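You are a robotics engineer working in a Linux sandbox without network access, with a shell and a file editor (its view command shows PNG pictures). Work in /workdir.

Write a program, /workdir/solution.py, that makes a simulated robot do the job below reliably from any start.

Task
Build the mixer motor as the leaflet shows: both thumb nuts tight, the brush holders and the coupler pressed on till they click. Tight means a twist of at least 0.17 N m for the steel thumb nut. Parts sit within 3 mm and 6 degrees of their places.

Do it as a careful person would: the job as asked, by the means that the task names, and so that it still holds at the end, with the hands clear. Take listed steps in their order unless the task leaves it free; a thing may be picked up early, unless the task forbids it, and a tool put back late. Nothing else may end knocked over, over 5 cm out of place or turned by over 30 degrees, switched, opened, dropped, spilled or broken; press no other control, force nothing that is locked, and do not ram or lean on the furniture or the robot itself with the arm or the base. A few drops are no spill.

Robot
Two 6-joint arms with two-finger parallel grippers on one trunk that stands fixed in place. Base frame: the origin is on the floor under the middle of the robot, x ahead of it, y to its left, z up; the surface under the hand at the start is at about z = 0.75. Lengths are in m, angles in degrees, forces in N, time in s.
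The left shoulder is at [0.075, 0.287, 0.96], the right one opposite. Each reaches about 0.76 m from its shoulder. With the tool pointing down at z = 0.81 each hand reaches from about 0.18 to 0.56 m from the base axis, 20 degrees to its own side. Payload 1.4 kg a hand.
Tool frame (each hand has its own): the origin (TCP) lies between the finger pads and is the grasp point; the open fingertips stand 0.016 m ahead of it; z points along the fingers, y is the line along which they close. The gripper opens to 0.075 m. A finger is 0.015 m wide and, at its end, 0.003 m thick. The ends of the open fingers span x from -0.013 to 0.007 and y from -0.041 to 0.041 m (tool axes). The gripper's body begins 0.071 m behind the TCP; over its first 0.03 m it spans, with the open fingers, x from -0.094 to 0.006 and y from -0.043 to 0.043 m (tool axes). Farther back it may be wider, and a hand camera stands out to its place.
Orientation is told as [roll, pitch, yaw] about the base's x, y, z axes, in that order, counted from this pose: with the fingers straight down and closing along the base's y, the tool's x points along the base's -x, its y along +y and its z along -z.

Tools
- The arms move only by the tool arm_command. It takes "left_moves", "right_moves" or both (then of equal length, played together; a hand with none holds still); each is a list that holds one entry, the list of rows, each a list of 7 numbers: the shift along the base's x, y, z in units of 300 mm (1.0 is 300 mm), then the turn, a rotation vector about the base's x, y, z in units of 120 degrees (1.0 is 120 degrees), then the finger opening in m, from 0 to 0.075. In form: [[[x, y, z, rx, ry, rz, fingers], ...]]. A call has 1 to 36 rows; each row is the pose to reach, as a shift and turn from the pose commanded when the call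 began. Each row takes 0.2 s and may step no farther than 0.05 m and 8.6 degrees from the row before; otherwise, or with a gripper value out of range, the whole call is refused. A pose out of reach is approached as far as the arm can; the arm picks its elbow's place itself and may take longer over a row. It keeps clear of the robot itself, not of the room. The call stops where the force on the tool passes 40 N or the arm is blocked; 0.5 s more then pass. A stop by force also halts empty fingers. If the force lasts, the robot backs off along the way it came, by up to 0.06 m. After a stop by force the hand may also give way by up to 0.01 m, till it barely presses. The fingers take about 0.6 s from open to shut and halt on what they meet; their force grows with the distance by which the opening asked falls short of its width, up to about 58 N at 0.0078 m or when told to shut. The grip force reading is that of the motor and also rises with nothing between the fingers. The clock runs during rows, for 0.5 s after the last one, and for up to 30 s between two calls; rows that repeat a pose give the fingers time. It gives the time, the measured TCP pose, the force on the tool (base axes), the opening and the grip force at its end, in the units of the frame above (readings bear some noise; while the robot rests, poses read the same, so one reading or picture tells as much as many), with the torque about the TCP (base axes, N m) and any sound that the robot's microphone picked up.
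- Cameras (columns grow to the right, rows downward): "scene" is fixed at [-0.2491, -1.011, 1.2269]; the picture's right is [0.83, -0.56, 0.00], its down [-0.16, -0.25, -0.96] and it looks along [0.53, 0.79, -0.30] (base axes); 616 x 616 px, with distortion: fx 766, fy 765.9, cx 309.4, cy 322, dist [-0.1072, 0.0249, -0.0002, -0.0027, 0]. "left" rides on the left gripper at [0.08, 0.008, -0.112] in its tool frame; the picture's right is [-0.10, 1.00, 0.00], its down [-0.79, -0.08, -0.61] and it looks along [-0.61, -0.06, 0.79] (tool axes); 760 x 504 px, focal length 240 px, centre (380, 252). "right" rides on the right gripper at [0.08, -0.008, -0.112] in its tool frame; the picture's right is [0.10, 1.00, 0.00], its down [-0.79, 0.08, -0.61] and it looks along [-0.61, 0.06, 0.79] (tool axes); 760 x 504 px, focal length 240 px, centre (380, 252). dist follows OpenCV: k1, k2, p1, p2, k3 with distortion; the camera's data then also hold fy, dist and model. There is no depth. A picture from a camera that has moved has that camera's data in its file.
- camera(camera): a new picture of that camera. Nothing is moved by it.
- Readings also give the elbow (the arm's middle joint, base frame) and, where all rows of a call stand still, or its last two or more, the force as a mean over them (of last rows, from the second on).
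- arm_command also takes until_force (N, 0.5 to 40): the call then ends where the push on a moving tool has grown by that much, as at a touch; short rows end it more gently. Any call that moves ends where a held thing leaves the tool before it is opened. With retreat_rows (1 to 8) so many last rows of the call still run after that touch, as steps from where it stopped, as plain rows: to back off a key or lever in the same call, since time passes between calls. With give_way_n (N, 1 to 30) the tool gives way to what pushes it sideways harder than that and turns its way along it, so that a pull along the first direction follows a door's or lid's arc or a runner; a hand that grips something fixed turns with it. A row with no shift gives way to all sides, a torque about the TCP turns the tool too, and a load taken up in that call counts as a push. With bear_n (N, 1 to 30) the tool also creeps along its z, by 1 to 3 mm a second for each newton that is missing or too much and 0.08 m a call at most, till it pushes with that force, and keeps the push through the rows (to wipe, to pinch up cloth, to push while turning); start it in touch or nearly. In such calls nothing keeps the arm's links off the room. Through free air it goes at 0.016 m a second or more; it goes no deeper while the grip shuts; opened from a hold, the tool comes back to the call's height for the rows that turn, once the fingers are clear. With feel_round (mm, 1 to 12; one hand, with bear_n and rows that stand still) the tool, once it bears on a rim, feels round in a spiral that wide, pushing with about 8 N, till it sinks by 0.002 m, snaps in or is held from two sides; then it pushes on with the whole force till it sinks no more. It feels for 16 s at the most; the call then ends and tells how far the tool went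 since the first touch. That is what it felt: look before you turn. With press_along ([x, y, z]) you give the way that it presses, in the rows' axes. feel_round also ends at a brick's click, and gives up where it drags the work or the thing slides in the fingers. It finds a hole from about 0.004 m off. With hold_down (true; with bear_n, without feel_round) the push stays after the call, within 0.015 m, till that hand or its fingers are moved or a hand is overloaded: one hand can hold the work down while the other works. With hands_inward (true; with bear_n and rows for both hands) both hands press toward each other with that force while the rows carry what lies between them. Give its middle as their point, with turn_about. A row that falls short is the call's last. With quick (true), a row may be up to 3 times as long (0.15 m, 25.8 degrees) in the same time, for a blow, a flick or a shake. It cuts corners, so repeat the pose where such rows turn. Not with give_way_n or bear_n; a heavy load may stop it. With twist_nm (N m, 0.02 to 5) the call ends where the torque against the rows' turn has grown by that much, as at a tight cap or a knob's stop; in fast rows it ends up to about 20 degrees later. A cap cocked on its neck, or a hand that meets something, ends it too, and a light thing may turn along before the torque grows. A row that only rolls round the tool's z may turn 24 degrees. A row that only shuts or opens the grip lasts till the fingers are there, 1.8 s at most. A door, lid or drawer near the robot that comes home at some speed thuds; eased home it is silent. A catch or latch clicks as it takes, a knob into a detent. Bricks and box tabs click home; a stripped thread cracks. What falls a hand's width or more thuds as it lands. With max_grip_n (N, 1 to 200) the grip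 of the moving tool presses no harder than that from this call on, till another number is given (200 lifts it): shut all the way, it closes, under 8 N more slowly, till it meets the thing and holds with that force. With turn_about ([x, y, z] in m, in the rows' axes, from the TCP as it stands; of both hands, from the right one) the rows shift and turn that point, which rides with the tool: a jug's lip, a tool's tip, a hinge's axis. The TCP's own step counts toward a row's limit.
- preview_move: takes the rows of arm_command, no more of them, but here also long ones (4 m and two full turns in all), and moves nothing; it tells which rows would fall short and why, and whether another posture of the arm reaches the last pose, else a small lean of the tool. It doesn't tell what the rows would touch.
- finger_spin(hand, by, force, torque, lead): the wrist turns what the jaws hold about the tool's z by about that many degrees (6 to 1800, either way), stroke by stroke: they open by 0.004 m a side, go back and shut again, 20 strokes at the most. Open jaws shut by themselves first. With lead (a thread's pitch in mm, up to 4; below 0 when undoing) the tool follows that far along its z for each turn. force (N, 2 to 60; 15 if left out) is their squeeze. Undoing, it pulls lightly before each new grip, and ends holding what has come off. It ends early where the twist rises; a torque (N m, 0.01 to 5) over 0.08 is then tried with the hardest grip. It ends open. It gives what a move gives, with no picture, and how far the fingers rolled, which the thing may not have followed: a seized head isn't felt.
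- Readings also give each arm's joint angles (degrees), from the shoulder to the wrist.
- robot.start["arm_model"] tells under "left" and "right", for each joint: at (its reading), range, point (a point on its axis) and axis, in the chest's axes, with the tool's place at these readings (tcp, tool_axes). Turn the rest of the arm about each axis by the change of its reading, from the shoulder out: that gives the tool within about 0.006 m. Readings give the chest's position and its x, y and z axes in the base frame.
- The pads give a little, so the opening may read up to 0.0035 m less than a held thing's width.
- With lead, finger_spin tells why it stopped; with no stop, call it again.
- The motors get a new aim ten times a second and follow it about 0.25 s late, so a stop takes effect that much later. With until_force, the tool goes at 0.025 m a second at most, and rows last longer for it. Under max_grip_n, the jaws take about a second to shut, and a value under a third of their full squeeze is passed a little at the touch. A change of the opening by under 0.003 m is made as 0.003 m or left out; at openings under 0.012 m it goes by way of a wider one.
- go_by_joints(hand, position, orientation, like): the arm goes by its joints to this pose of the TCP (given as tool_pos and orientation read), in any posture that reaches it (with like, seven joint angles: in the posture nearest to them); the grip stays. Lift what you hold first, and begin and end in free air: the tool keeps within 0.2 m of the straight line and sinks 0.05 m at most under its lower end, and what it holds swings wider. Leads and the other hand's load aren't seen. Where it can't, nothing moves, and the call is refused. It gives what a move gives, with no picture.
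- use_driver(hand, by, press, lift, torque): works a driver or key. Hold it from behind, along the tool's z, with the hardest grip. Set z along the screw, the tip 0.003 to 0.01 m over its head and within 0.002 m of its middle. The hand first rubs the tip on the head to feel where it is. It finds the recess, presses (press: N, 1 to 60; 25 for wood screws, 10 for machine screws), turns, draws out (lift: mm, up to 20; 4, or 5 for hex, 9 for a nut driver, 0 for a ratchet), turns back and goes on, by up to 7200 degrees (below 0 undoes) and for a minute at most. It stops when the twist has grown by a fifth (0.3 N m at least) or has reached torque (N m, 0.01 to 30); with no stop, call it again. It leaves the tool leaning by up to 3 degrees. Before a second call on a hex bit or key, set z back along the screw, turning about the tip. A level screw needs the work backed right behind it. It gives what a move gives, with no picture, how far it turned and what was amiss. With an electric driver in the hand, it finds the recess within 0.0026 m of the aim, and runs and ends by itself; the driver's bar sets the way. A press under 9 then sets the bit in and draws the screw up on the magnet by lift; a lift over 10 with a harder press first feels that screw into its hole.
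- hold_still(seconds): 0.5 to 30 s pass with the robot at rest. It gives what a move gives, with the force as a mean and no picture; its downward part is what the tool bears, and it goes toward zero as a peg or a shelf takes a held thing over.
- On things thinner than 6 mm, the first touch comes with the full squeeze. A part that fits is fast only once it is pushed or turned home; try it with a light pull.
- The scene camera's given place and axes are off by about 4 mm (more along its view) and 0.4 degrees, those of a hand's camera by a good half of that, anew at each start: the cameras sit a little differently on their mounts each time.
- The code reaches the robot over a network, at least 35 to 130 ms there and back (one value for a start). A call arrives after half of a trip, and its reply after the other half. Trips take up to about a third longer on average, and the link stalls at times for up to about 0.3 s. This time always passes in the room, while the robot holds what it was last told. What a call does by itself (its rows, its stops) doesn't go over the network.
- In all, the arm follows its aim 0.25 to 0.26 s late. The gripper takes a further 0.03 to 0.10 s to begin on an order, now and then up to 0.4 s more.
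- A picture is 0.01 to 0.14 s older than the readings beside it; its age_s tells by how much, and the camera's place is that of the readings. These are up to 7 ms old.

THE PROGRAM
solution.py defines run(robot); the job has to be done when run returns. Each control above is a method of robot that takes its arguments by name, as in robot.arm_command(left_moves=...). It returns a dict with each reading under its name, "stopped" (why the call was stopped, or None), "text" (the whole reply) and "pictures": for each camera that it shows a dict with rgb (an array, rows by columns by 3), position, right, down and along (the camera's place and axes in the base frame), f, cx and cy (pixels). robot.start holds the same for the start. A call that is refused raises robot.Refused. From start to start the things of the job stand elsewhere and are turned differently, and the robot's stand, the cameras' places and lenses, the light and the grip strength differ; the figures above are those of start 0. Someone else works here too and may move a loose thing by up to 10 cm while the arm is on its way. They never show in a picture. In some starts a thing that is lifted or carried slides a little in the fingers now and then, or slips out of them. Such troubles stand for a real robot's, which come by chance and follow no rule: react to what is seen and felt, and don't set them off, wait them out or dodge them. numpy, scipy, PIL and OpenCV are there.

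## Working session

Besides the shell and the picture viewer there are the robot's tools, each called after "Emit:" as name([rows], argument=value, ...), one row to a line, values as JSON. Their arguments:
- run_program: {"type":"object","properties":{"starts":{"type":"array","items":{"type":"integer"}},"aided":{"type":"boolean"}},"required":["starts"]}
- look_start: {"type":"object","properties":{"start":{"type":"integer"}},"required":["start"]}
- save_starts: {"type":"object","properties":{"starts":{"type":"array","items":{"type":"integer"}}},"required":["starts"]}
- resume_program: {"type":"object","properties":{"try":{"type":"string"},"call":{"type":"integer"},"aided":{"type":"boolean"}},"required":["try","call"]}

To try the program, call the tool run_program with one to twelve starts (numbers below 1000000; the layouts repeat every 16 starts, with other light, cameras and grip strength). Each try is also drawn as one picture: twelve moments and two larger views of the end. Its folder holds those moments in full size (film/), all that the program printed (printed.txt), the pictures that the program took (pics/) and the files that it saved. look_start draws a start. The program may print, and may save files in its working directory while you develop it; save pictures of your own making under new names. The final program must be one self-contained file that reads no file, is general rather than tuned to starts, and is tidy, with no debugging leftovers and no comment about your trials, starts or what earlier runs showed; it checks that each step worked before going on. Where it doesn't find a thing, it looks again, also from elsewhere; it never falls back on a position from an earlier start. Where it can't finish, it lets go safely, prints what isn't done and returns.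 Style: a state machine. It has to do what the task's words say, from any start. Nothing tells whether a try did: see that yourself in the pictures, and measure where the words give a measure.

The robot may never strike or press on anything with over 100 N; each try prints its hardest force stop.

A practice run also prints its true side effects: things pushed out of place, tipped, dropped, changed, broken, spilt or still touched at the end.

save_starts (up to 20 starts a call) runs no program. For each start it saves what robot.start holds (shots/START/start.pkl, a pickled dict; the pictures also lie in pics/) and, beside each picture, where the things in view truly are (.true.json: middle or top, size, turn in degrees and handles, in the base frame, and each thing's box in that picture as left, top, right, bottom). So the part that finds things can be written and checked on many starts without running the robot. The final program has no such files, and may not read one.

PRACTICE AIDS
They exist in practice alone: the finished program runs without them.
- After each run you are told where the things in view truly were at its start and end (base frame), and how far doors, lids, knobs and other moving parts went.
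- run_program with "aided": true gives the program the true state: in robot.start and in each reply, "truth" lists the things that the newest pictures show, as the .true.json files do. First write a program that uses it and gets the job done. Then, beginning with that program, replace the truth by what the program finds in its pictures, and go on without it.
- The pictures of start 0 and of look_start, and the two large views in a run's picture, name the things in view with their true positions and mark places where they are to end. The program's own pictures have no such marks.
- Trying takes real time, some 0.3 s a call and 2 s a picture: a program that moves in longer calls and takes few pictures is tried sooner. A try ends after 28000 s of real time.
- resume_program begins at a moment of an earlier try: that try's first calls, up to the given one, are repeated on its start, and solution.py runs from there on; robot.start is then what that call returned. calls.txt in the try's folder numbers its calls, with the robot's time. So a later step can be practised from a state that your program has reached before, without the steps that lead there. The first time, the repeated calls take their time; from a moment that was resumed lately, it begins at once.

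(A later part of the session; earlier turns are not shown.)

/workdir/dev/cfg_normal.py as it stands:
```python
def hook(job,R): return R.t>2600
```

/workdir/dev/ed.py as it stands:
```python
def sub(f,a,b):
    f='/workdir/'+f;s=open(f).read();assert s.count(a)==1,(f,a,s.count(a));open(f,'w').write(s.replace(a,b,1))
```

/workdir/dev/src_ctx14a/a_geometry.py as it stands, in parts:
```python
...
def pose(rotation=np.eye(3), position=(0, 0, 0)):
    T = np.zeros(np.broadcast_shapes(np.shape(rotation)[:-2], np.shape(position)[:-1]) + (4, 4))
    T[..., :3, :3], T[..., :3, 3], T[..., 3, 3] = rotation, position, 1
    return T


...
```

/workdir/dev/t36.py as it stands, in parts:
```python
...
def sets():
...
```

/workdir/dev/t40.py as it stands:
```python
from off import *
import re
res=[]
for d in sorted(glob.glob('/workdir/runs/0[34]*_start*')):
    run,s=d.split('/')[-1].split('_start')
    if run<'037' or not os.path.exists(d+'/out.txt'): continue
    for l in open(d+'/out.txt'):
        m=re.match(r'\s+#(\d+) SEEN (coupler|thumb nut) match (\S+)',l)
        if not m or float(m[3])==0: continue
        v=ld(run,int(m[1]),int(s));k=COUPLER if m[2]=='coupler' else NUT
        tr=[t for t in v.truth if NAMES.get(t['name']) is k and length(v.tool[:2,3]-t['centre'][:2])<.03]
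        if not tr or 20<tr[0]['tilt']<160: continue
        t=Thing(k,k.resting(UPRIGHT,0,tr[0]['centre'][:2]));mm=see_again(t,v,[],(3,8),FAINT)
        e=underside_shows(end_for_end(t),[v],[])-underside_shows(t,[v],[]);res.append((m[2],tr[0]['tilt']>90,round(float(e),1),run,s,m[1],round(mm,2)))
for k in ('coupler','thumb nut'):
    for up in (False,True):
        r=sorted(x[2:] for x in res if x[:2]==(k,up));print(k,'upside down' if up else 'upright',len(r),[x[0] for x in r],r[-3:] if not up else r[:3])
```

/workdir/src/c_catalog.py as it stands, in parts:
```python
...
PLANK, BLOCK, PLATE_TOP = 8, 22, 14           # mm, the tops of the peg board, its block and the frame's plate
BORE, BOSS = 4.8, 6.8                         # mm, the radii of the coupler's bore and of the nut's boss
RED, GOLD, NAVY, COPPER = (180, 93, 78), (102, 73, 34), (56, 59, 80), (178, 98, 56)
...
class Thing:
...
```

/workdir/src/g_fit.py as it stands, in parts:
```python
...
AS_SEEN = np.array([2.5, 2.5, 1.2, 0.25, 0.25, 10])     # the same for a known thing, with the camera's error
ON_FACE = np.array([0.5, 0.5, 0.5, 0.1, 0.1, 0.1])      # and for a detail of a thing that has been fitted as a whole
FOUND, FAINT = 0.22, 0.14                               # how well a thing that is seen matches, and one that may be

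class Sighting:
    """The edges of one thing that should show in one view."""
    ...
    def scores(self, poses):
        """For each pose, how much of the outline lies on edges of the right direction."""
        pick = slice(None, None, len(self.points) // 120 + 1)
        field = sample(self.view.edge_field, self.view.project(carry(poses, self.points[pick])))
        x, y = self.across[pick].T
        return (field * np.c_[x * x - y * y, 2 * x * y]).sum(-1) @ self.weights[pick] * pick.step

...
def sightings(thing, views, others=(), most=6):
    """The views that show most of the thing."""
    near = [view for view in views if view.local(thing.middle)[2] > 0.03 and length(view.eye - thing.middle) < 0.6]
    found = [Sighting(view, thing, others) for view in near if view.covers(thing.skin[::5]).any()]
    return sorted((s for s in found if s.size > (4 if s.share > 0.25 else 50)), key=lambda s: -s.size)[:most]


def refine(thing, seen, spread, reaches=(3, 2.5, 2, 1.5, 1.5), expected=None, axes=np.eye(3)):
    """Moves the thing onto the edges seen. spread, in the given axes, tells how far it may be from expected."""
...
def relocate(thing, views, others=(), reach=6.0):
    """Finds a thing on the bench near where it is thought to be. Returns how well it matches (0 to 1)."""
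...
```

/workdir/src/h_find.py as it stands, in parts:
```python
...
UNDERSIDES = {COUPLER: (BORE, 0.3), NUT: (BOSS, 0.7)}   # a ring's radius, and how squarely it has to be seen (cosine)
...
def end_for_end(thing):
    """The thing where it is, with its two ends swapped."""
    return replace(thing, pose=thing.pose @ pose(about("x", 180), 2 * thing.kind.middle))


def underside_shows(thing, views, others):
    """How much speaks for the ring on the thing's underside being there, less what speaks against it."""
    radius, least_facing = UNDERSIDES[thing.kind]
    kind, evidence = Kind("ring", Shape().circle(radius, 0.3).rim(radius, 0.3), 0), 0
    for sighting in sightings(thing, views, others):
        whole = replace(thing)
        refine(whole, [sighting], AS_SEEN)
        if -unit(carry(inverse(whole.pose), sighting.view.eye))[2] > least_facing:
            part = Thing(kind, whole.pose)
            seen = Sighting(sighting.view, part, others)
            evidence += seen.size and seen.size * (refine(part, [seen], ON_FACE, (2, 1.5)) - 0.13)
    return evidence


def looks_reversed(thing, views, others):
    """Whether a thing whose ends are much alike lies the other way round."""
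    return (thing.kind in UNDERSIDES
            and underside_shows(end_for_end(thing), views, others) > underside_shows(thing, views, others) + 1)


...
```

```bash
cd /workdir/dev; python3 - <<'E'
from ed import sub
sub('src/h_find.py','''            part = Thing(kind, whole.pose)
            seen = Sighting(sighting.view, part, others)
            evidence += seen.size and seen.size * (refine(part, [seen], ON_FACE, (2, 1.5)) - 0.13)
''','''            seen = sightings(Thing(kind, whole.pose), [sighting.view], others)
            evidence += sum(s.scores(whole.pose[None])[0] - 0.2 * s.size for s in seen)
''')
sub('src/h_find.py','''others) + 1)''','''others) + 0.5)''')
sub('src/g_fit.py','''ON_FACE = np.array([0.5, 0.5, 0.5, 0.1, 0.1, 0.1])      # and for a detail of a thing that has been fitted as a whole
''','')
sub('src/c_catalog.py','BORE, BOSS = 4.8, 6.8 ','BORE, BOSS = 4.6, 6.8 ')
E
cat > t43.py <<'E'
from t36 import *
for tag,V,t in sorted(sets(),key=lambda x:(x[2].kind.name,x[2].rest.tip)):
    relocate(t,V,[],3);b=end_for_end(t);out=[]
    if t.rest.on_side: relocate(b,V,[],6)
    for f in (.3,.7):
        UNDERSIDES[t.kind]=(UNDERSIDES[t.kind][0],f);out.append('%.1f'%(underside_shows(t,V,[])-underside_shows(b,V,[])))
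    print(t.kind.name[:5],t.rest.tip,*out,end=' | ')
E
python3 t43.py; echo; python3 t40.py | cut -c1-330; python3 t38.py | awk '{print $2,$3,$6,$7,$8,$9,$12,$13}' | tr '\n' ';'
```

```text
coupl 0 8.2 8.2 | coupl 0 7.3 7.3 | coupl 0 8.9 8.9 | coupl 0 5.6 5.6 | coupl 0 8.2 7.2 | coupl 90 2.7 0.0 | coupl 90 -0.6 0.0 | coupl 90 2.3 0.0 | coupl 90 -0.5 0.0 | coupl 90 1.4 0.0 | coupl 90 2.9 0.0 | coupl 90 1.1 0.0 | coupl 180 17.1 17.1 | coupl 180 25.1 25.1 | coupl 180 25.7 25.7 | coupl 180 19.8 19.8 | thumb 0 10.6 10.6 | thumb 0 9.4 9.4 | thumb 0 12.3 12.3 | thumb 0 7.9 7.9 | thumb 0 11.5 11.5 | thumb 0 8.8 8.8 | thumb 0 6.6 6.6 | thumb 0 11.4 11.4 | thumb 0 10.0 10.0 | thumb 90 0.2 0.0 | thumb 90 -0.9 0.0 | thumb 90 0.6 0.0 | thumb 90 5.0 3.4 | thumb 90 0.8 0.0 | thumb 90 -0.9 0.0 | thumb 90 -0.5 0.0 | thumb 90 0.0 0.0 | thumb 90 0.0 0.0 | thumb 180 2.0 2.0 | thumb 180 25.7 25.7 | thumb 180 25.6 25.6 | thumb 180 13.6 13.6 | thumb 180 12.7 12.7 | thumb 180 5.6 5.6 | thumb 180 8.9 8.9 | 
coupler upright 44 [-3.0, -3.0, -3.0, -2.9, -2.9, -2.8, -2.8, -2.8, -2.8, -2.8, -2.8, -2.8, -2.8, -2.8, -2.8, -2.8, -2.8, -2.8, -2.7, -2.7, -2.7, -2.7, -2.7, -2.7, -2.7, -2.7, -2.7, -2.7, -2.7, -2.7, -2.6, -2.5, -2.5, -2.4, -2.4, -2.4, -2.4, -2.2, -1.9, -1.9, -1.8, -1.6, -1.5, -1.0] [(-1.6, '044', '120', '54', np.float64(0.58)),
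coupler upside down 8 [0.0, 6.3, 7.7, 8.2, 8.4, 8.8, 8.8, 9.9] [(0.0, '044', '117', '99', np.float64(0.5)), (6.3, '044', '121', '100', np.float64(0.39)), (7.7, '043', '114', '812', np.float64(0.55))]
thumb nut upright 103 [-6.2, -6.0, -6.0, -5.7, -5.7, -5.6, -5.5, -5.4, -5.2, -5.0, -4.9, -4.8, -4.6, -4.6, -4.4, -4.3, -4.3, -4.3, -4.2, -4.2, -4.2, -4.2, -4.2, -4.2, -4.2, -4.2, -4.2, -4.2, -4.2, -4.2, -4.2, -4.2, -4.2, -4.1, -4.1, -4.1, -4.1, -4.1, -4.1, -4.1, -4.1, -4.1, -4.1, -4.1, -4.1, -4.1, -4.1, -4.1, -4.1, -4.1, -4.1, -
thumb nut upside down 5 [2.9, 4.9, 5.5, 6.8, 12.1] [(2.9, '044', '121', '217', np.float64(0.55)), (4.9, '044', '118', '126', np.float64(0.54)), (5.5, '044', '117', '233', np.float64(0.62))]
coupl 0 0.51 [('0 mm', 0, 1.00', '0.51')];coupl 0 0.57 [('1 mm', 0, 1.00', '0.57')];coupl 0 0.66 [('2 mm', 0, 1.00', '0.64')];coupl 0 0.55 [('1 mm', 0, 1.00', '0.56')];coupl 0 0.42 [('1 mm', 0, 1.00', '0.44')];coupl 90 0.29 [('1 mm', 90, 1.00', '0.30')];coupl 90 0.24 [('1 mm', 90, -1.00', '0.30')];coupl 90 0.28 [('1 mm', 90, 1.00', '0.29')];coupl 90 0.30 [('1 mm', 90, 1.00', '0.32')];coupl 90 0.26 [('1 mm', 90, 1.00', '0.26')];coupl 90 0.50 [('0 mm', 90, 1.00', '0.49')];coupl 90 0.23 [('2 mm', 90, 1.00', '0.23')];coupl 180 0.52 [('1 mm', 180, 1.00', '0.52')];coupl 180 0.45 [('0 mm', 180, 1.00', '0.46')];coupl 180 0.56 [('1 mm', 180, 1.00', '0.59')];coupl 180 0.38 [('1 mm', 180, 1.00', '0.39')];thumb 0 0.41 [('2 mm', 0, 1.00', '0.44')];thumb 0 0.58 [('1 mm', 0, 1.00', '0.59')];thumb 0 0.38 [('1 mm', 0, 1.00', '0.38')];thumb 0 0.39 [('1 mm', 0, 1.00', '0.47')];thumb 0 0.34 [('1 mm', 0, 1.00', '0.35')];thumb 0 0.50 [('0 mm', 0, 1.00', '0.49')];thumb 0 0.68 [('1 mm', 0, 1.00', '0.68')];thumb 0 0.44 [('1 mm', 0, 1.00', '0.42')];thumb 0 0.55 [('2 mm', 0, 1.00', '0.54')];thumb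 90 0.23 [('0 mm', 90, 1.00', '0.23')];thumb 90 0.48 [('2 mm', 90, 1.00', '0.48')];thumb 90 0.28 [('5 mm', 90, 1.00', '0.33')];thumb 90 0.34 [('1 mm', 90, 1.00', '0.37')];thumb 90 0.26 [('0 mm', 90, 1.00', '0.27')];thumb 90 0.40 [('2 mm', 90, 1.00', '0.38')];thumb 90 0.44 [('3 mm', 90, 1.00', '0.42')];thumb 90 0.35 [('1 mm', 90, 1.00', '0.37')];thumb 90 0.41 [('4 mm', 90, 1.00', '0.42')];thumb 180 0.31 [('1 mm', 180, 1.00', '0.31')];thumb 180 0.49 [('1 mm', 180, 1.00', '0.46')];thumb 180 0.45 [('1 mm', 180, 1.00', '0.44')];thumb 180 0.49 [('0 mm', 180, 1.00', '0.49')];thumb 180 0.49 [('0 mm', 180, 1.00', '0.48')];thumb 180 0.42 [('2 mm', 180, 1.00', '0.42')];thumb 180 0.46 [('1 mm', 180, 1.00', '0.45')];
```

```bash
cd /workdir && ls && ls src dev && wc -l src/*.py
```

```text
dev
pics
runs
shots
solution.py
src
start0
dev:
__pycache__
a.png
build.py
c1.txt
c2.txt
cfg.py
cfg_drop.py
cfg_flip.py
cfg_normal.py
cfg_seek.py
cfg_shove.py
collect.py
dims.py
ed.py
exp_k.py
gates.py
gt.py
harness.py
last.png
lastpics.py
layouts.png
layouts.py
leaflet.png
lib.py
meas.py
mkworlds.py
model_test.py
mv.py
off.py
sfm.py
solution_040.py
src_ctx10
src_ctx13
src_ctx14a
src_ctx5
src_ctx6
src_ctx7
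src_ctx8
src_ctx9
stub.py
sum.py
t1.py
t10.py
t11.py
t12.py
t13.py
t14.py
t15.py
t16.py
t17.py
t18.py
t19.py
t2.py
t20.py
t21.py
t22.py
t23.py
t24.py
t25.py
t26.py
t27.py
t28.py
t29.py
t3.py
t30.py
t31.py
t32.py
t33.py
t34.py
t35.py
t36.py
t37.py
t38.py
t39.py
t4.py
t40.py
t41.py
t42.py
t43.py
t5.py
t6.py
t7.py
t8.py
t9.py
tile.py
top.png
worlds.pkl

src:
a_geometry.py
b_shape.py
c_catalog.py
d_arm.py
e_view.py
f_calibrate.py
g_fit.py
h_find.py
i_hand.py
j_world.py
k_plan.py
l_steps.py
m_job.py
    97 src/a_geometry.py
   128 src/b_shape.py
   179 src/c_catalog.py
   136 src/d_arm.py
   123 src/e_view.py
   113 src/f_calibrate.py
   164 src/g_fit.py
   201 src/h_find.py
   208 src/i_hand.py
   186 src/j_world.py
   255 src/k_plan.py
   290 src/l_steps.py
   542 src/m_job.py
  2622 total
```

```bash
cd /workdir && cp dev/cfg_normal.py dev/cfg.py && cat src/m_job.py
```

```text
# ---------------------------------------------------------------- the job

IN_HAND = np.array([0.7, 0.4, 0.9, 0.3, 1.5, 0.3])      # how far a held part may have shifted, in the tool's axes
ON_MOTOR = np.array([0.7, 0.7, 3, 1.5, 1.5, 3])
SLIDES = steps_grid([0], [-0.7, 0, 0.7], either_way(7.5, 0.75) + 3, [0], either_way(24, 3), [0])
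SEEKS = (2.0, 2.0, 2.5, 3.0, 2.0, 3.5, 2.5, 4.0)        # mm, the radius circled in each try at a gate
PUSHES = (9, 15, 21, 27, 33)                            # N
TIGHT = 0.31            # N m as read, well over 0.17 N m and the wrist's own friction
THREAD = 1              # mm a turn
PATIENCE = 12           # setbacks at one step before giving up
TROUBLES = (Setback, ValueError, IndexError)            # the last two: a fit or a plan had nothing to work on


class State(Enum):
    SURVEY = auto()
    FIND = auto()
    PLAN = auto()
    HAUL = auto()
    SHOVE = auto()
    PICK = auto()
    BRING = auto()
    SET_DOWN = auto()
    INSERT = auto()
    TIGHTEN = auto()
    RELEASE = auto()
    CHECK = auto()
    REGRIP = auto()
    RECOVER = auto()
    FINISH = auto()
    END = auto()


class Job:
    """The state machine: each state is a method that returns the next state."""

    def __init__(self, robot):
        self.robot = robot
        self.calibrations = {name: Calibration(name) for name in SIDES}
        self.hands = {name: Hand(robot, name, self.calibrations) for name in SIDES}
        self.hand = self.hands["left"]      # the one that is not parked
        self.world = self.hauling = self.shoving = self.move = None
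        self.goal = None                    # the tool pose that the hand is making for
        self.spin = self.stroke = None      # how the part is turned on its seat; for a nut, the angles of a stroke
        self.offset = None                  # how far from its seat the part was seen
        self.placed = False                 # the part is on the motor, but not yet seen to be home
        self.lost = False                   # it was neither seen nor felt there, so it may have fallen off
        self.tight = False                  # the nut in work has been seen to bear the twist
        self.doubt = None                   # a place where things may not be as they are thought to be
        self.stages = [list(stage) for stage in STAGES]
        self.setbacks = self.plans = self.hauls = 0
        self.state = State.SURVEY

    @property
    def step(self):
        return self.move.target.step

    @property
    def seated(self):
        """The part in work as it will sit on the motor."""
        return Thing(self.step.kind, self.world.motor.pose @ self.step.pose() @ self.spin)

    @property
    def least_match(self):
        """The more often things have gone wrong, the fainter the likeness that is followed up."""
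        return max(FOUND - 0.02 * self.setbacks, FAINT)

    def advance(self):
        try:
            self.state = getattr(self, self.state.name.lower())()
        except (*TROUBLES, self.robot.Refused) as trouble:
            print(f"Setback in {self.state.name}: {trouble}")
            self.setbacks += 1
            self.state = State.RECOVER if self.setbacks <= PATIENCE else State.FINISH

    # ------------------------------------------------------------ getting about

    def travel(self, goal):
        hand, arm = self.hand, self.hand.calibration
        bulk = Bulk(max(hand.width, hand.opening), hand.load)
        hand.follow(route(arm, hand.joints, arm.joints_for(goal), self.world.cloud(), bulk))

    def use(self, name):
        if self.hand.name != name:
            self.travel(parking(self.hand.name))
        self.hand = self.hands[name]
        return self.hand

    def top_near(self, place):
        """The height of the highest thing round a place."""
        cloud = np.vstack([thing.skin for thing in self.world.everything()])
        return cloud[length(cloud[:, :2] - place[:2]) < 0.07, 2].max(initial=BENCH + 0.03)

    def back_off(self):
        """Straight up, till the hand and its load are over what stands around. Tells whether they came free."""
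        hand, start = self.hand, self.hand.tool
        rise = self.top_near(start[:3, 3]) + 0.015 - BENCH - Bulk(hand.width, hand.load).height(start)
        if rise > 0:
            hand.work_to(shifted(start, 0.022 * UP), pace=0.008)
            if hand.load and gap(start, hand.tool)[2] < 0.01:
                hand.work_to(start, pace=0.008)
                return False
            hand.work_to(shifted(start, max(rise, 0.022) * UP), pace=0.012)
        return True

    # ------------------------------------------------------------ looking

    def look_round(self, place=None):
        """Views of a place from several sides, or of the whole bench. A hand that holds a part takes them all."""
        load = self.hand.load
        arms = [self.hand.calibration] if load else list(self.calibrations.values())
        height = 0.9 + 0.003 * self.setbacks
        hang = max(load.skin[:, 2].max() - 0.016, 0) if load else 0
        if place is None:
            viewpoints = [(arm.hand, lifted(arm, survey_pose(arm.hand, *spot, height + 0.02), height + hang))
                          for arm in arms for spot in SURVEY]
        else:
            viewpoints = close_ups(arms, place, max(height, self.top_near(place) + 0.035) + hang)
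        views = []
        for name, T in viewpoints:
            if Bulk(self.hands[name].width, load).clearance(T[None], self.world.cloud())[0] > 0.015:
                self.use(name)
                self.travel(T)
                views.append(self.hand.look())
        return views

    def see_load(self, view):
        """Corrects how the part sits in the fingers, also after it has slid."""
        hand, others, axes = self.hand, self.world.everything(), view.tool[:3, :3]
        if not hand.grips:
            raise Setback(f"the {hand.load.kind.name} has left the fingers")
        kind, last, gripped = hand.load.kind, view.tool @ hand.load.pose, view.tool @ hand.gripped
        seen, fits = sightings(Thing(kind, last), [view], others), []
        slid = best_of(view.tool @ nudged(np.eye(4), SLIDES) @ hand.gripped, seen) if seen else last
        for start, expected, handicap in ((last, gripped, 0), (slid, gripped, 0.05), (slid, slid, 0.3)):
            held = Thing(kind, start)
            match = refine(held, sightings(held, [view], others), IN_HAND, expected=expected, axes=axes)
            fits.append((match - handicap, held.pose, expected))
        match, *poses = max(fits, key=lambda fit: fit[0])
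        hand.load.pose, hand.gripped = inverse(view.tool) @ poses
        return match

    def see_motor(self, view):
        motor, part = self.world.motor, [self.hand.held] if self.hand.load else [self.seated] if self.placed else []
        match = see_again(motor, view, self.world.things + part, (4, 16), self.least_match)
        if not match:
            self.doubt = motor.middle
            raise Setback("the motor is not where it was")
        return match

    def see_work(self):
        view = self.hand.look()
        self.see_load(view)
        self.see_motor(view)

    def see_placed(self, views):
        """Looks for the part on its way down to the seat. Tells how well it shows there."""
        step, motor, others, part = self.step, self.world.motor, self.world.everything(), self.seated
        seat, rises = part.pose, np.arange(-1, step.gates[0] - step.seat[2] + 2)
        seen = sightings(part, views, others)
        if not seen:
            return 0.0
        part.pose = best_of(shifted(seat, rises[:, None] * MM * UP), seen)
        match = refine(part, sightings(part, views, others), ON_MOTOR)
        self.offset = gap(seat, part.pose)[:3] @ motor.pose[:3, :3]
        colour = 0.5 if step.kind in BARE_STEEL else colour_fit(part, views, others, 2.5 * MM)
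        return match * (0.4 + 0.6 * colour)

    # ------------------------------------------------------------ finding and planning

    def survey(self):
        for hand in self.hands.values():
            if hand.read[2, 3] < 0.95:
                hand.glide(shifted(hand.tool, (0.96 - hand.read[2, 3]) * UP), 0.03)
            hand.opening = 0.03
            hand.follow([joints_for(hand.name, parking(hand.name))])
        views = []
        for name, hand in self.hands.items():
            for spot in SURVEY:
                hand.follow([joints_for(name, survey_pose(name, *spot, 0.93 + 0.003 * self.setbacks))], 0.045)
                views.append(hand.look())
            hand.follow([joints_for(name, parking(name))])
        spots, equations = calibrate_by_spots(views, self.calibrations)
        things = search(lacking([]), views, [])
        if not any(thing.kind is FRAME for thing in things):
            raise Setback("the frame is not in sight")
        calibrate_by_things(views, self.calibrations, things, equations)
        things += search(lacking([thing.kind for thing in things]), views, things, any_rest=True)
        self.world = World(things, spots, self.calibrations)
        return State.FIND if self.world.missing() else State.PLAN

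    def find(self):
        """Looks round the doubtful place, then over the whole bench if something is still missing."""
        world, busy = self.world, self.placed and not self.lost or self.hand.load
        in_work = [self.move.source.thing.kind] if busy else []
        views = [] if self.doubt is None else self.look_round(self.doubt)
        if views:
            world.update(views, bounds(self.doubt[None], 0.15), in_work, FOUND)
        self.doubt = None
        if set(world.missing(in_work)) - {BOARD} or self.setbacks % 4 == 3:
            views = self.look_round()
            if views:
                world.update(views, WORK_AREA, in_work, self.least_match)
        if self.lost:
            self.placed, self.lost = self.step.kind in world.missing(), False
        return State.CHECK if self.placed else State.PLAN

    def plan(self):
        self.plans, self.goal = self.plans + 1, None
        if not self.stages or self.plans > 2 * PATIENCE:
            return State.FINISH
        world, steps = self.world, self.stages[0]
        if self.hand.load:
            wanted = self.hand.load.kind is steps[0].kind and not self.hauling
            source = self.move.source.keep(self.move.choice)
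            self.move = wanted and plan_toward(steps, source, world) or self.plan_letting_go()
            return State.BRING
        parts = [thing for thing in world.things if thing.kind is steps[0].kind]
        if not parts:
            raise Setback(f"no {steps[0].kind.name} is in sight")
        if set(world.missing()) - {BOARD} and not world.fitted and self.setbacks < 2:
            raise Setback("not all parts are in sight")
        self.hauling = plan_haul(world) if not world.fitted and self.hauls < 3 else None
        if self.hauling and not self.hauling.clearing:
            return State.HAUL
        move = self.hauling.clearing if self.hauling else plan_step(steps, parts, world)
        if not move and world.drop_guard(parts[0]):
            return State.PLAN
        self.move = move or first_of(plan_room(steps, part, world) for part in parts)
        if self.move:
            return State.PICK
        self.shoving = first_of(plan_shove(steps, part, world) for part in parts)
        if self.shoving:
            return State.SHOVE
        self.doubt = parts[0].middle
        raise Setback(f"no grasp brings the {steps[0].kind.name} to its place")

    def plan_letting_go(self):
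        """A carry of the held part to a free place, else back to where it was taken."""
        source = self.move.source.keep(self.move.choice)
        return plan_aside(source, self.world) or replace(self.move, target=source)

    # ------------------------------------------------------------ work on the bench

    def haul(self):
        """Slides the frame over the bench by one of its sockets."""
        hauling, motor, hand = self.hauling, self.world.motor, self.use(self.hauling.hand)
        on_frame, width = inverse(motor.pose) @ hauling.tool, PINCHES[FRAME][0].width * MM
        self.hauls, self.goal = self.hauls + 1, hauling.tool
        self.travel(lifted(hand.calibration, hauling.tool, BENCH + 0.135))
        self.see_motor(hand.look())
        hand.set_fingers(width + 2 * RELEASE_GAP)
        self.travel(shifted(motor.pose @ on_frame, 0.025 * UP))
        self.see_motor(hand.look())
        hand.arrive(shifted(motor.pose @ on_frame, 0.019 * UP), 1.5 * MM)
        hand.arrive(motor.pose @ on_frame)
        hand.grip(width)
        try:
            hand.drag(hauling.goal @ on_frame)
        finally:
            motor.pose = Thing(FRAME, hand.tool @ inverse(on_frame)).settled
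            hand.open_round(width, RELEASE_GAP)
        hand.glide(shifted(hand.tool, 0.03 * UP))
        self.see_motor(hand.look())
        self.back_off()
        return State.PLAN

    def hover(self, thing, tool, rise):
        """Goes to over a tool pose at a thing and looks. Returns that pose, set right by where the thing shows."""
        on_thing, self.goal, self.doubt = inverse(thing.pose) @ tool, tool, thing.middle
        self.travel(shifted(tool, rise * UP))
        view, others = self.hand.look(), self.world.everything(thing)
        if not see_again(thing, view, others, (3, 8), self.least_match) or looks_reversed(thing, [view], others):
            self.world.things.remove(thing)
            raise Setback(f"the {thing.kind.name} does not lie as it was thought to")
        return thing.pose @ on_thing

    def shove(self):
        """Pushes a part to where it can be gripped; it is then looked for anew."""
        hand, part, shift = self.use(self.shoving.hand), self.shoving.part, self.shoving.shift
        hand.set_fingers(FORK * MM)
        tool = self.hover(part, self.shoving.tool, 0.04)
        hand.arrive(shifted(tool, 0.016 * UP), 2 * MM, 2)
        hand.arrive(tool)
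        self.world.things.remove(part)
        self.doubt = part.middle + shift
        for share in (1, 0.9):
            hand.work_to(shifted(tool, share * shift), pace=3 * MM)
        self.back_off()
        hand.set_fingers(0.03)
        return State.FIND

    def pick(self):
        hand, source = self.use(self.move.hand), self.move.source
        tool = self.hover(source.thing, source.tool_for(self.move.choice, hand.tool), source.rise)
        self.take(tool, source.rise, source.finger_gap)
        self.world.things.remove(source.thing)
        self.doubt, self.tight, hand.clicked = None, False, False
        hand.glide(shifted(tool, source.rise * UP))
        return State.BRING

    def take(self, tool, rise, finger_gap):
        """Comes down on the part and grips it. A hold that is too high or too low is taken anew."""
        hand, grasp = self.hand, self.move.grasp
        opening = hand.opening = min(grasp.width + 2 * finger_gap, WIDEST)
        hand.arrive(shifted(tool, (rise - 0.008) * UP), 2 * MM, 2)
        hand.glide(shifted(tool, 0.004 * UP), 0.01)
        for attempt in range(3):
            if attempt:
                hand.set_fingers(opening)
            hand.arrive(tool)
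            hand.grip(grasp.width)
            if abs(gap(hand.tool, tool)[2]) < grasp.pinch.slack * MM:
                break
        miss = gap(np.eye(4), inverse(hand.tool) @ tool) * [1, 0, 1, 0, 1, 0]       # the pads set the rest right
        hand.gripped = nudged(np.eye(4), miss) @ inverse(grasp.tool)
        hand.load = Thing(self.move.source.thing.kind, hand.gripped)

    def bring(self):
        """Carries the part to over its seat, or over a place on the bench."""
        hand, move, step, motor = self.hand, self.move, self.step, self.world.motor
        self.goal = move.target.tool_for(move.choice, hand.tool)
        place = self.goal @ inverse(move.grasp.tool)
        if not step:
            self.travel(shifted(place @ inverse(hand.load.pose), move.target.rise * UP))
            return State.SET_DOWN
        self.spin = pose((inverse(motor.pose) @ place)[:3, :3])
        if step.kind is NUT:
            self.stroke = longest_stroke(hand.calibration, motor.pose @ step.pose(), move.grasp, move.target.cloud)
            self.spin = pose(about("z", self.stroke[0]))
        self.travel(self.tool_at(step.top))
        return State.INSERT

    def set_down(self):
        hand, target, grasp = self.hand, self.move.target, self.move.grasp
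        self.see_load(hand.look())
        tool = self.goal @ inverse(grasp.tool) @ inverse(hand.load.pose)
        for height in (target.rise - 0.012, 0.012, 0.004, 0.0, -0.0015):
            hand.glide(shifted(tool, height * UP))
        thing = replace(target.thing, pose=target.thing.settled)
        hand.load, self.doubt = None, thing.middle
        hand.open_round(grasp.width, target.finger_gap)
        hand.glide(shifted(tool, target.rise * UP))
        self.goal = None
        if not see_again(thing, hand.look(), self.world.everything(), (4, 9), self.least_match):
            raise Setback(f"the {thing.kind.name} is not where it was put")
        self.world.things.append(thing)
        self.doubt = None
        return State.PLAN

    # ------------------------------------------------------------ work on the motor

    def tool_at(self, height):
        """The tool's pose with the held part at this height over its seat's place."""
        return self.world.motor.pose @ self.step.pose(height) @ self.spin @ inverse(self.hand.load.pose)

    def height(self):
        return (inverse(self.world.motor.pose) @ self.hand.held.pose)[2, 3] / MM

    def off_axis(self):
        """The shift that would bring the held part over its seat."""
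        return gap(self.hand.tool, self.tool_at(self.height()))[:3] * [1, 1, 0]

    def insert(self):
        hand, step = self.hand, self.step
        self.see_work()
        for gate in step.gates:
            self.pass_gate(gate)
        if step.kind is NUT:
            return State.TIGHTEN
        for radius in () if step.kind in CLICKING else (0, 2, 3):
            if self.height() > step.bottom + 1 + radius / 2:
                hand.work_to(self.tool_at(step.bottom - 2 - 2 * radius), radius * MM, 5 * MM, 1 + 2 * radius)
                self.see_work()
        return State.RELEASE

    def is_past(self, gate, attempt):
        """Whether the part has found its way at a gate. The more tries have failed, the less its height is trusted."""
        depth, bite = gate - self.height(), self.step.bite if gate == self.step.gates[-1] else 4
        return depth > 4 or depth > bite - 0.4 * attempt and length(self.off_axis()) < 1.6 * MM

    def pass_gate(self, gate):
        """Lowers the part in small circles till it finds its way; each try allows for the drift of the last."""
        hand, step, drift = self.hand, self.step, np.zeros(3)
        for attempt, radius in enumerate(SEEKS):
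            if attempt and gate == step.gates[0]:
                hand.work_to(self.tool_at(gate + 18), pace=5 * MM)
            if attempt or not self.is_past(gate, 0):
                if self.height() > step.gates[0] + 8:
                    hand.arrive(self.tool_at(gate + 7), 1.5 * MM)
                else:
                    hand.work_to(self.tool_at(gate + 5), pace=5 * MM)
                self.see_work()
                hand.work_to(shifted(self.tool_at(max(gate - 8, step.bottom - 4)), drift), radius * MM, linger=5)
                self.see_work()
            drift = np.clip(drift + 0.4 * self.off_axis(), -4 * MM, 4 * MM)
            if self.is_past(gate, attempt) and (step.kind not in CLICKING or self.press(attempt)):
                return
        raise Setback(f"the {step.kind.name} does not go in")

    def press(self, attempt):
        """Pushes ever harder on the held part, unless it stands on a rim. Tells whether it clicked."""
        hand, seat = self.hand, self.step.seat[2]
        hand.work_to(self.tool_at(seat - 6), 2 * MM, 2 * MM, 2)
        for force in PUSHES:
            if hand.clicked or not hand.push(self.tool_at(seat), hand.load.pose[:3, 3], force):
                break
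            if self.height() > seat + 4.6 + 0.6 * max(attempt - 3, 0):
                break
        hand.work_to(self.tool_at(self.height() - 3), pace=6 * MM)
        self.placed = hand.clicked
        self.see_work()
        return hand.clicked

    def tighten(self):
        """Spins the nut down stroke by stroke; once the twist has risen, goes on in steps and reads it."""
        hand, step, yaws, grasp = self.hand, self.step, self.stroke, self.move.grasp
        start, press = self.height(), 4 * MM * (yaws[1:] > yaws[-3])
        self.placed, snug = True, False

        def wind(poses, rises=0.0, **options):
            return hand.send(shifted(hand.as_read(poses), np.multiply.outer(rises + hand.lag[2], UP)), **options)

        for turns in np.arange(0, 11, (yaws[0] - yaws[-1]) / 360):
            height = max(start - THREAD * turns, step.seat[2] + 2)
            tools = round_stud(self.world.motor.pose @ step.pose(height), yaws, grasp)
            if snug:
                twists = [0]
                for tool in tools[1:12]:
                    if np.mean(twists[-2:]) <= TIGHT:
                        wind(np.array([tool] * 4))
                        twists.append(hand.twist)
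                self.tight = np.mean(twists[-2:]) > TIGHT or np.mean(twists[-4:]) > 0.85 * TIGHT      # or the pads slip
                if self.tight:
                    return State.RELEASE
                snug = np.mean(twists[-4:]) > 0.5 * TIGHT
            else:
                snug = not wind(tools[1:], -press, twist_nm=0.2)
            hand.open_round(grasp.width, RELEASE_GAP)
            wind(tools[np.argmin(length(gap(hand.tool, tools)[:, 3:]))::-1])
            miss = gap(hand.tool, tools[0])
            hand.lag[2] = np.clip(hand.lag[2] + 0.5 * miss[2], -8 * MM, 8 * MM)
            if length(miss[:2]) > 4.5 * MM:       # a finger has caught on the bridge
                wind(tools[[0, 0, 0, 0]], np.array([12, 12, 6, 0]) * MM)
            hand.grip(grasp.width)
        raise Setback("the nut does not tighten")

    def release(self):
        hand = self.hand
        hand.load, self.placed = None, True
        hand.open_round(self.move.grasp.width, self.step.finger_gap)
        hand.glide(shifted(hand.tool, min(self.move.target.rise, 0.05) * UP))
        view = hand.look()
        self.see_motor(view)
        seen = self.see_placed([view]) > FOUND
        return self.tick_off() if self.is_home(seen) else State.CHECK

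    def check(self):
        """Looks at the part from several sides."""
        world = self.world
        views = self.look_round(world.motor.middle)
        relocate(world.motor, views, world.things + [self.seated], 3)
        seen = self.see_placed(views) > self.least_match
        if self.is_home(seen):
            return self.tick_off()
        if not seen:
            self.lost, self.doubt = True, world.motor.middle
            raise Setback(f"the {self.step.kind.name} does not show on the motor")
        self.setbacks += 1
        return State.REGRIP if self.setbacks <= PATIENCE else State.FINISH

    def is_home(self, seen):
        if self.step.kind in CLICKING:
            return self.hands[self.move.hand].clicked
        return seen and self.offset[2] < 3.2 * MM and (self.tight or self.step.kind is not NUT)

    def tick_off(self):
        self.world.add_fitted(Thing(self.step.kind, self.step.pose()))
        self.world.shunned.clear()
        self.stages[0].remove(self.step)
        self.stages = [stage for stage in self.stages if stage]
        self.setbacks, self.plans, self.placed = 0, 0, False
        return State.PLAN

    def regrip(self):
        """Takes hold again of a part that is on the motor, but not home."""
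        hand, step, motor = self.use(self.move.hand), self.step, self.world.motor
        on_motor = shifted(step.pose() @ self.spin, self.offset) @ self.move.grasp.tool
        rise = max((step.top - step.seat[2]) * MM - self.offset[2], 0.02)
        self.travel(shifted(motor.pose @ on_motor, rise * UP))
        self.see_motor(hand.look())
        self.lost = True
        self.take(motor.pose @ on_motor, rise, step.finger_gap)
        self.placed, self.lost, self.tight = step.kind is NUT, False, False
        return State.INSERT

    # ------------------------------------------------------------ after a setback, and at the end

    def recover(self):
        hand = self.hand
        if self.world is None:
            return State.SURVEY
        if hand.load and self.placed:
            return State.RELEASE
        over_seat = bool(hand.load and self.step and self.spin is not None and length(self.off_axis()) < 0.015)
        if hand.load and not hand.grips:
            self.placed, self.doubt = over_seat, None if over_seat else hand.held.middle
            hand.load = None
        elif self.goal is not None:
            self.world.shunned.append(self.goal)
        self.goal = None
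        return State.RELEASE if not self.back_off() and over_seat else State.FIND

    def let_go(self):
        if self.hand.load and self.placed:
            self.release()
        elif self.hand.load and self.hand.grips:
            self.back_off()
            self.move = self.plan_letting_go()
            self.bring()
            self.set_down()

    def park(self):
        self.back_off()
        self.travel(parking(self.hand.name))

    def finish(self):
        for action in (self.let_go, self.park) if self.world else ():
            try:
                action()
            except (*TROUBLES, self.robot.Refused) as trouble:
                print(f"Setback in FINISH: {trouble}")
        left = [step.kind.name for stage in self.stages for step in stage]
        print("Not done: " + ", ".join(left) if left else "The motor is built.")
        return State.END


def run(robot):
    job = Job(robot)
    while job.state is not State.END:
        job.advance()
```

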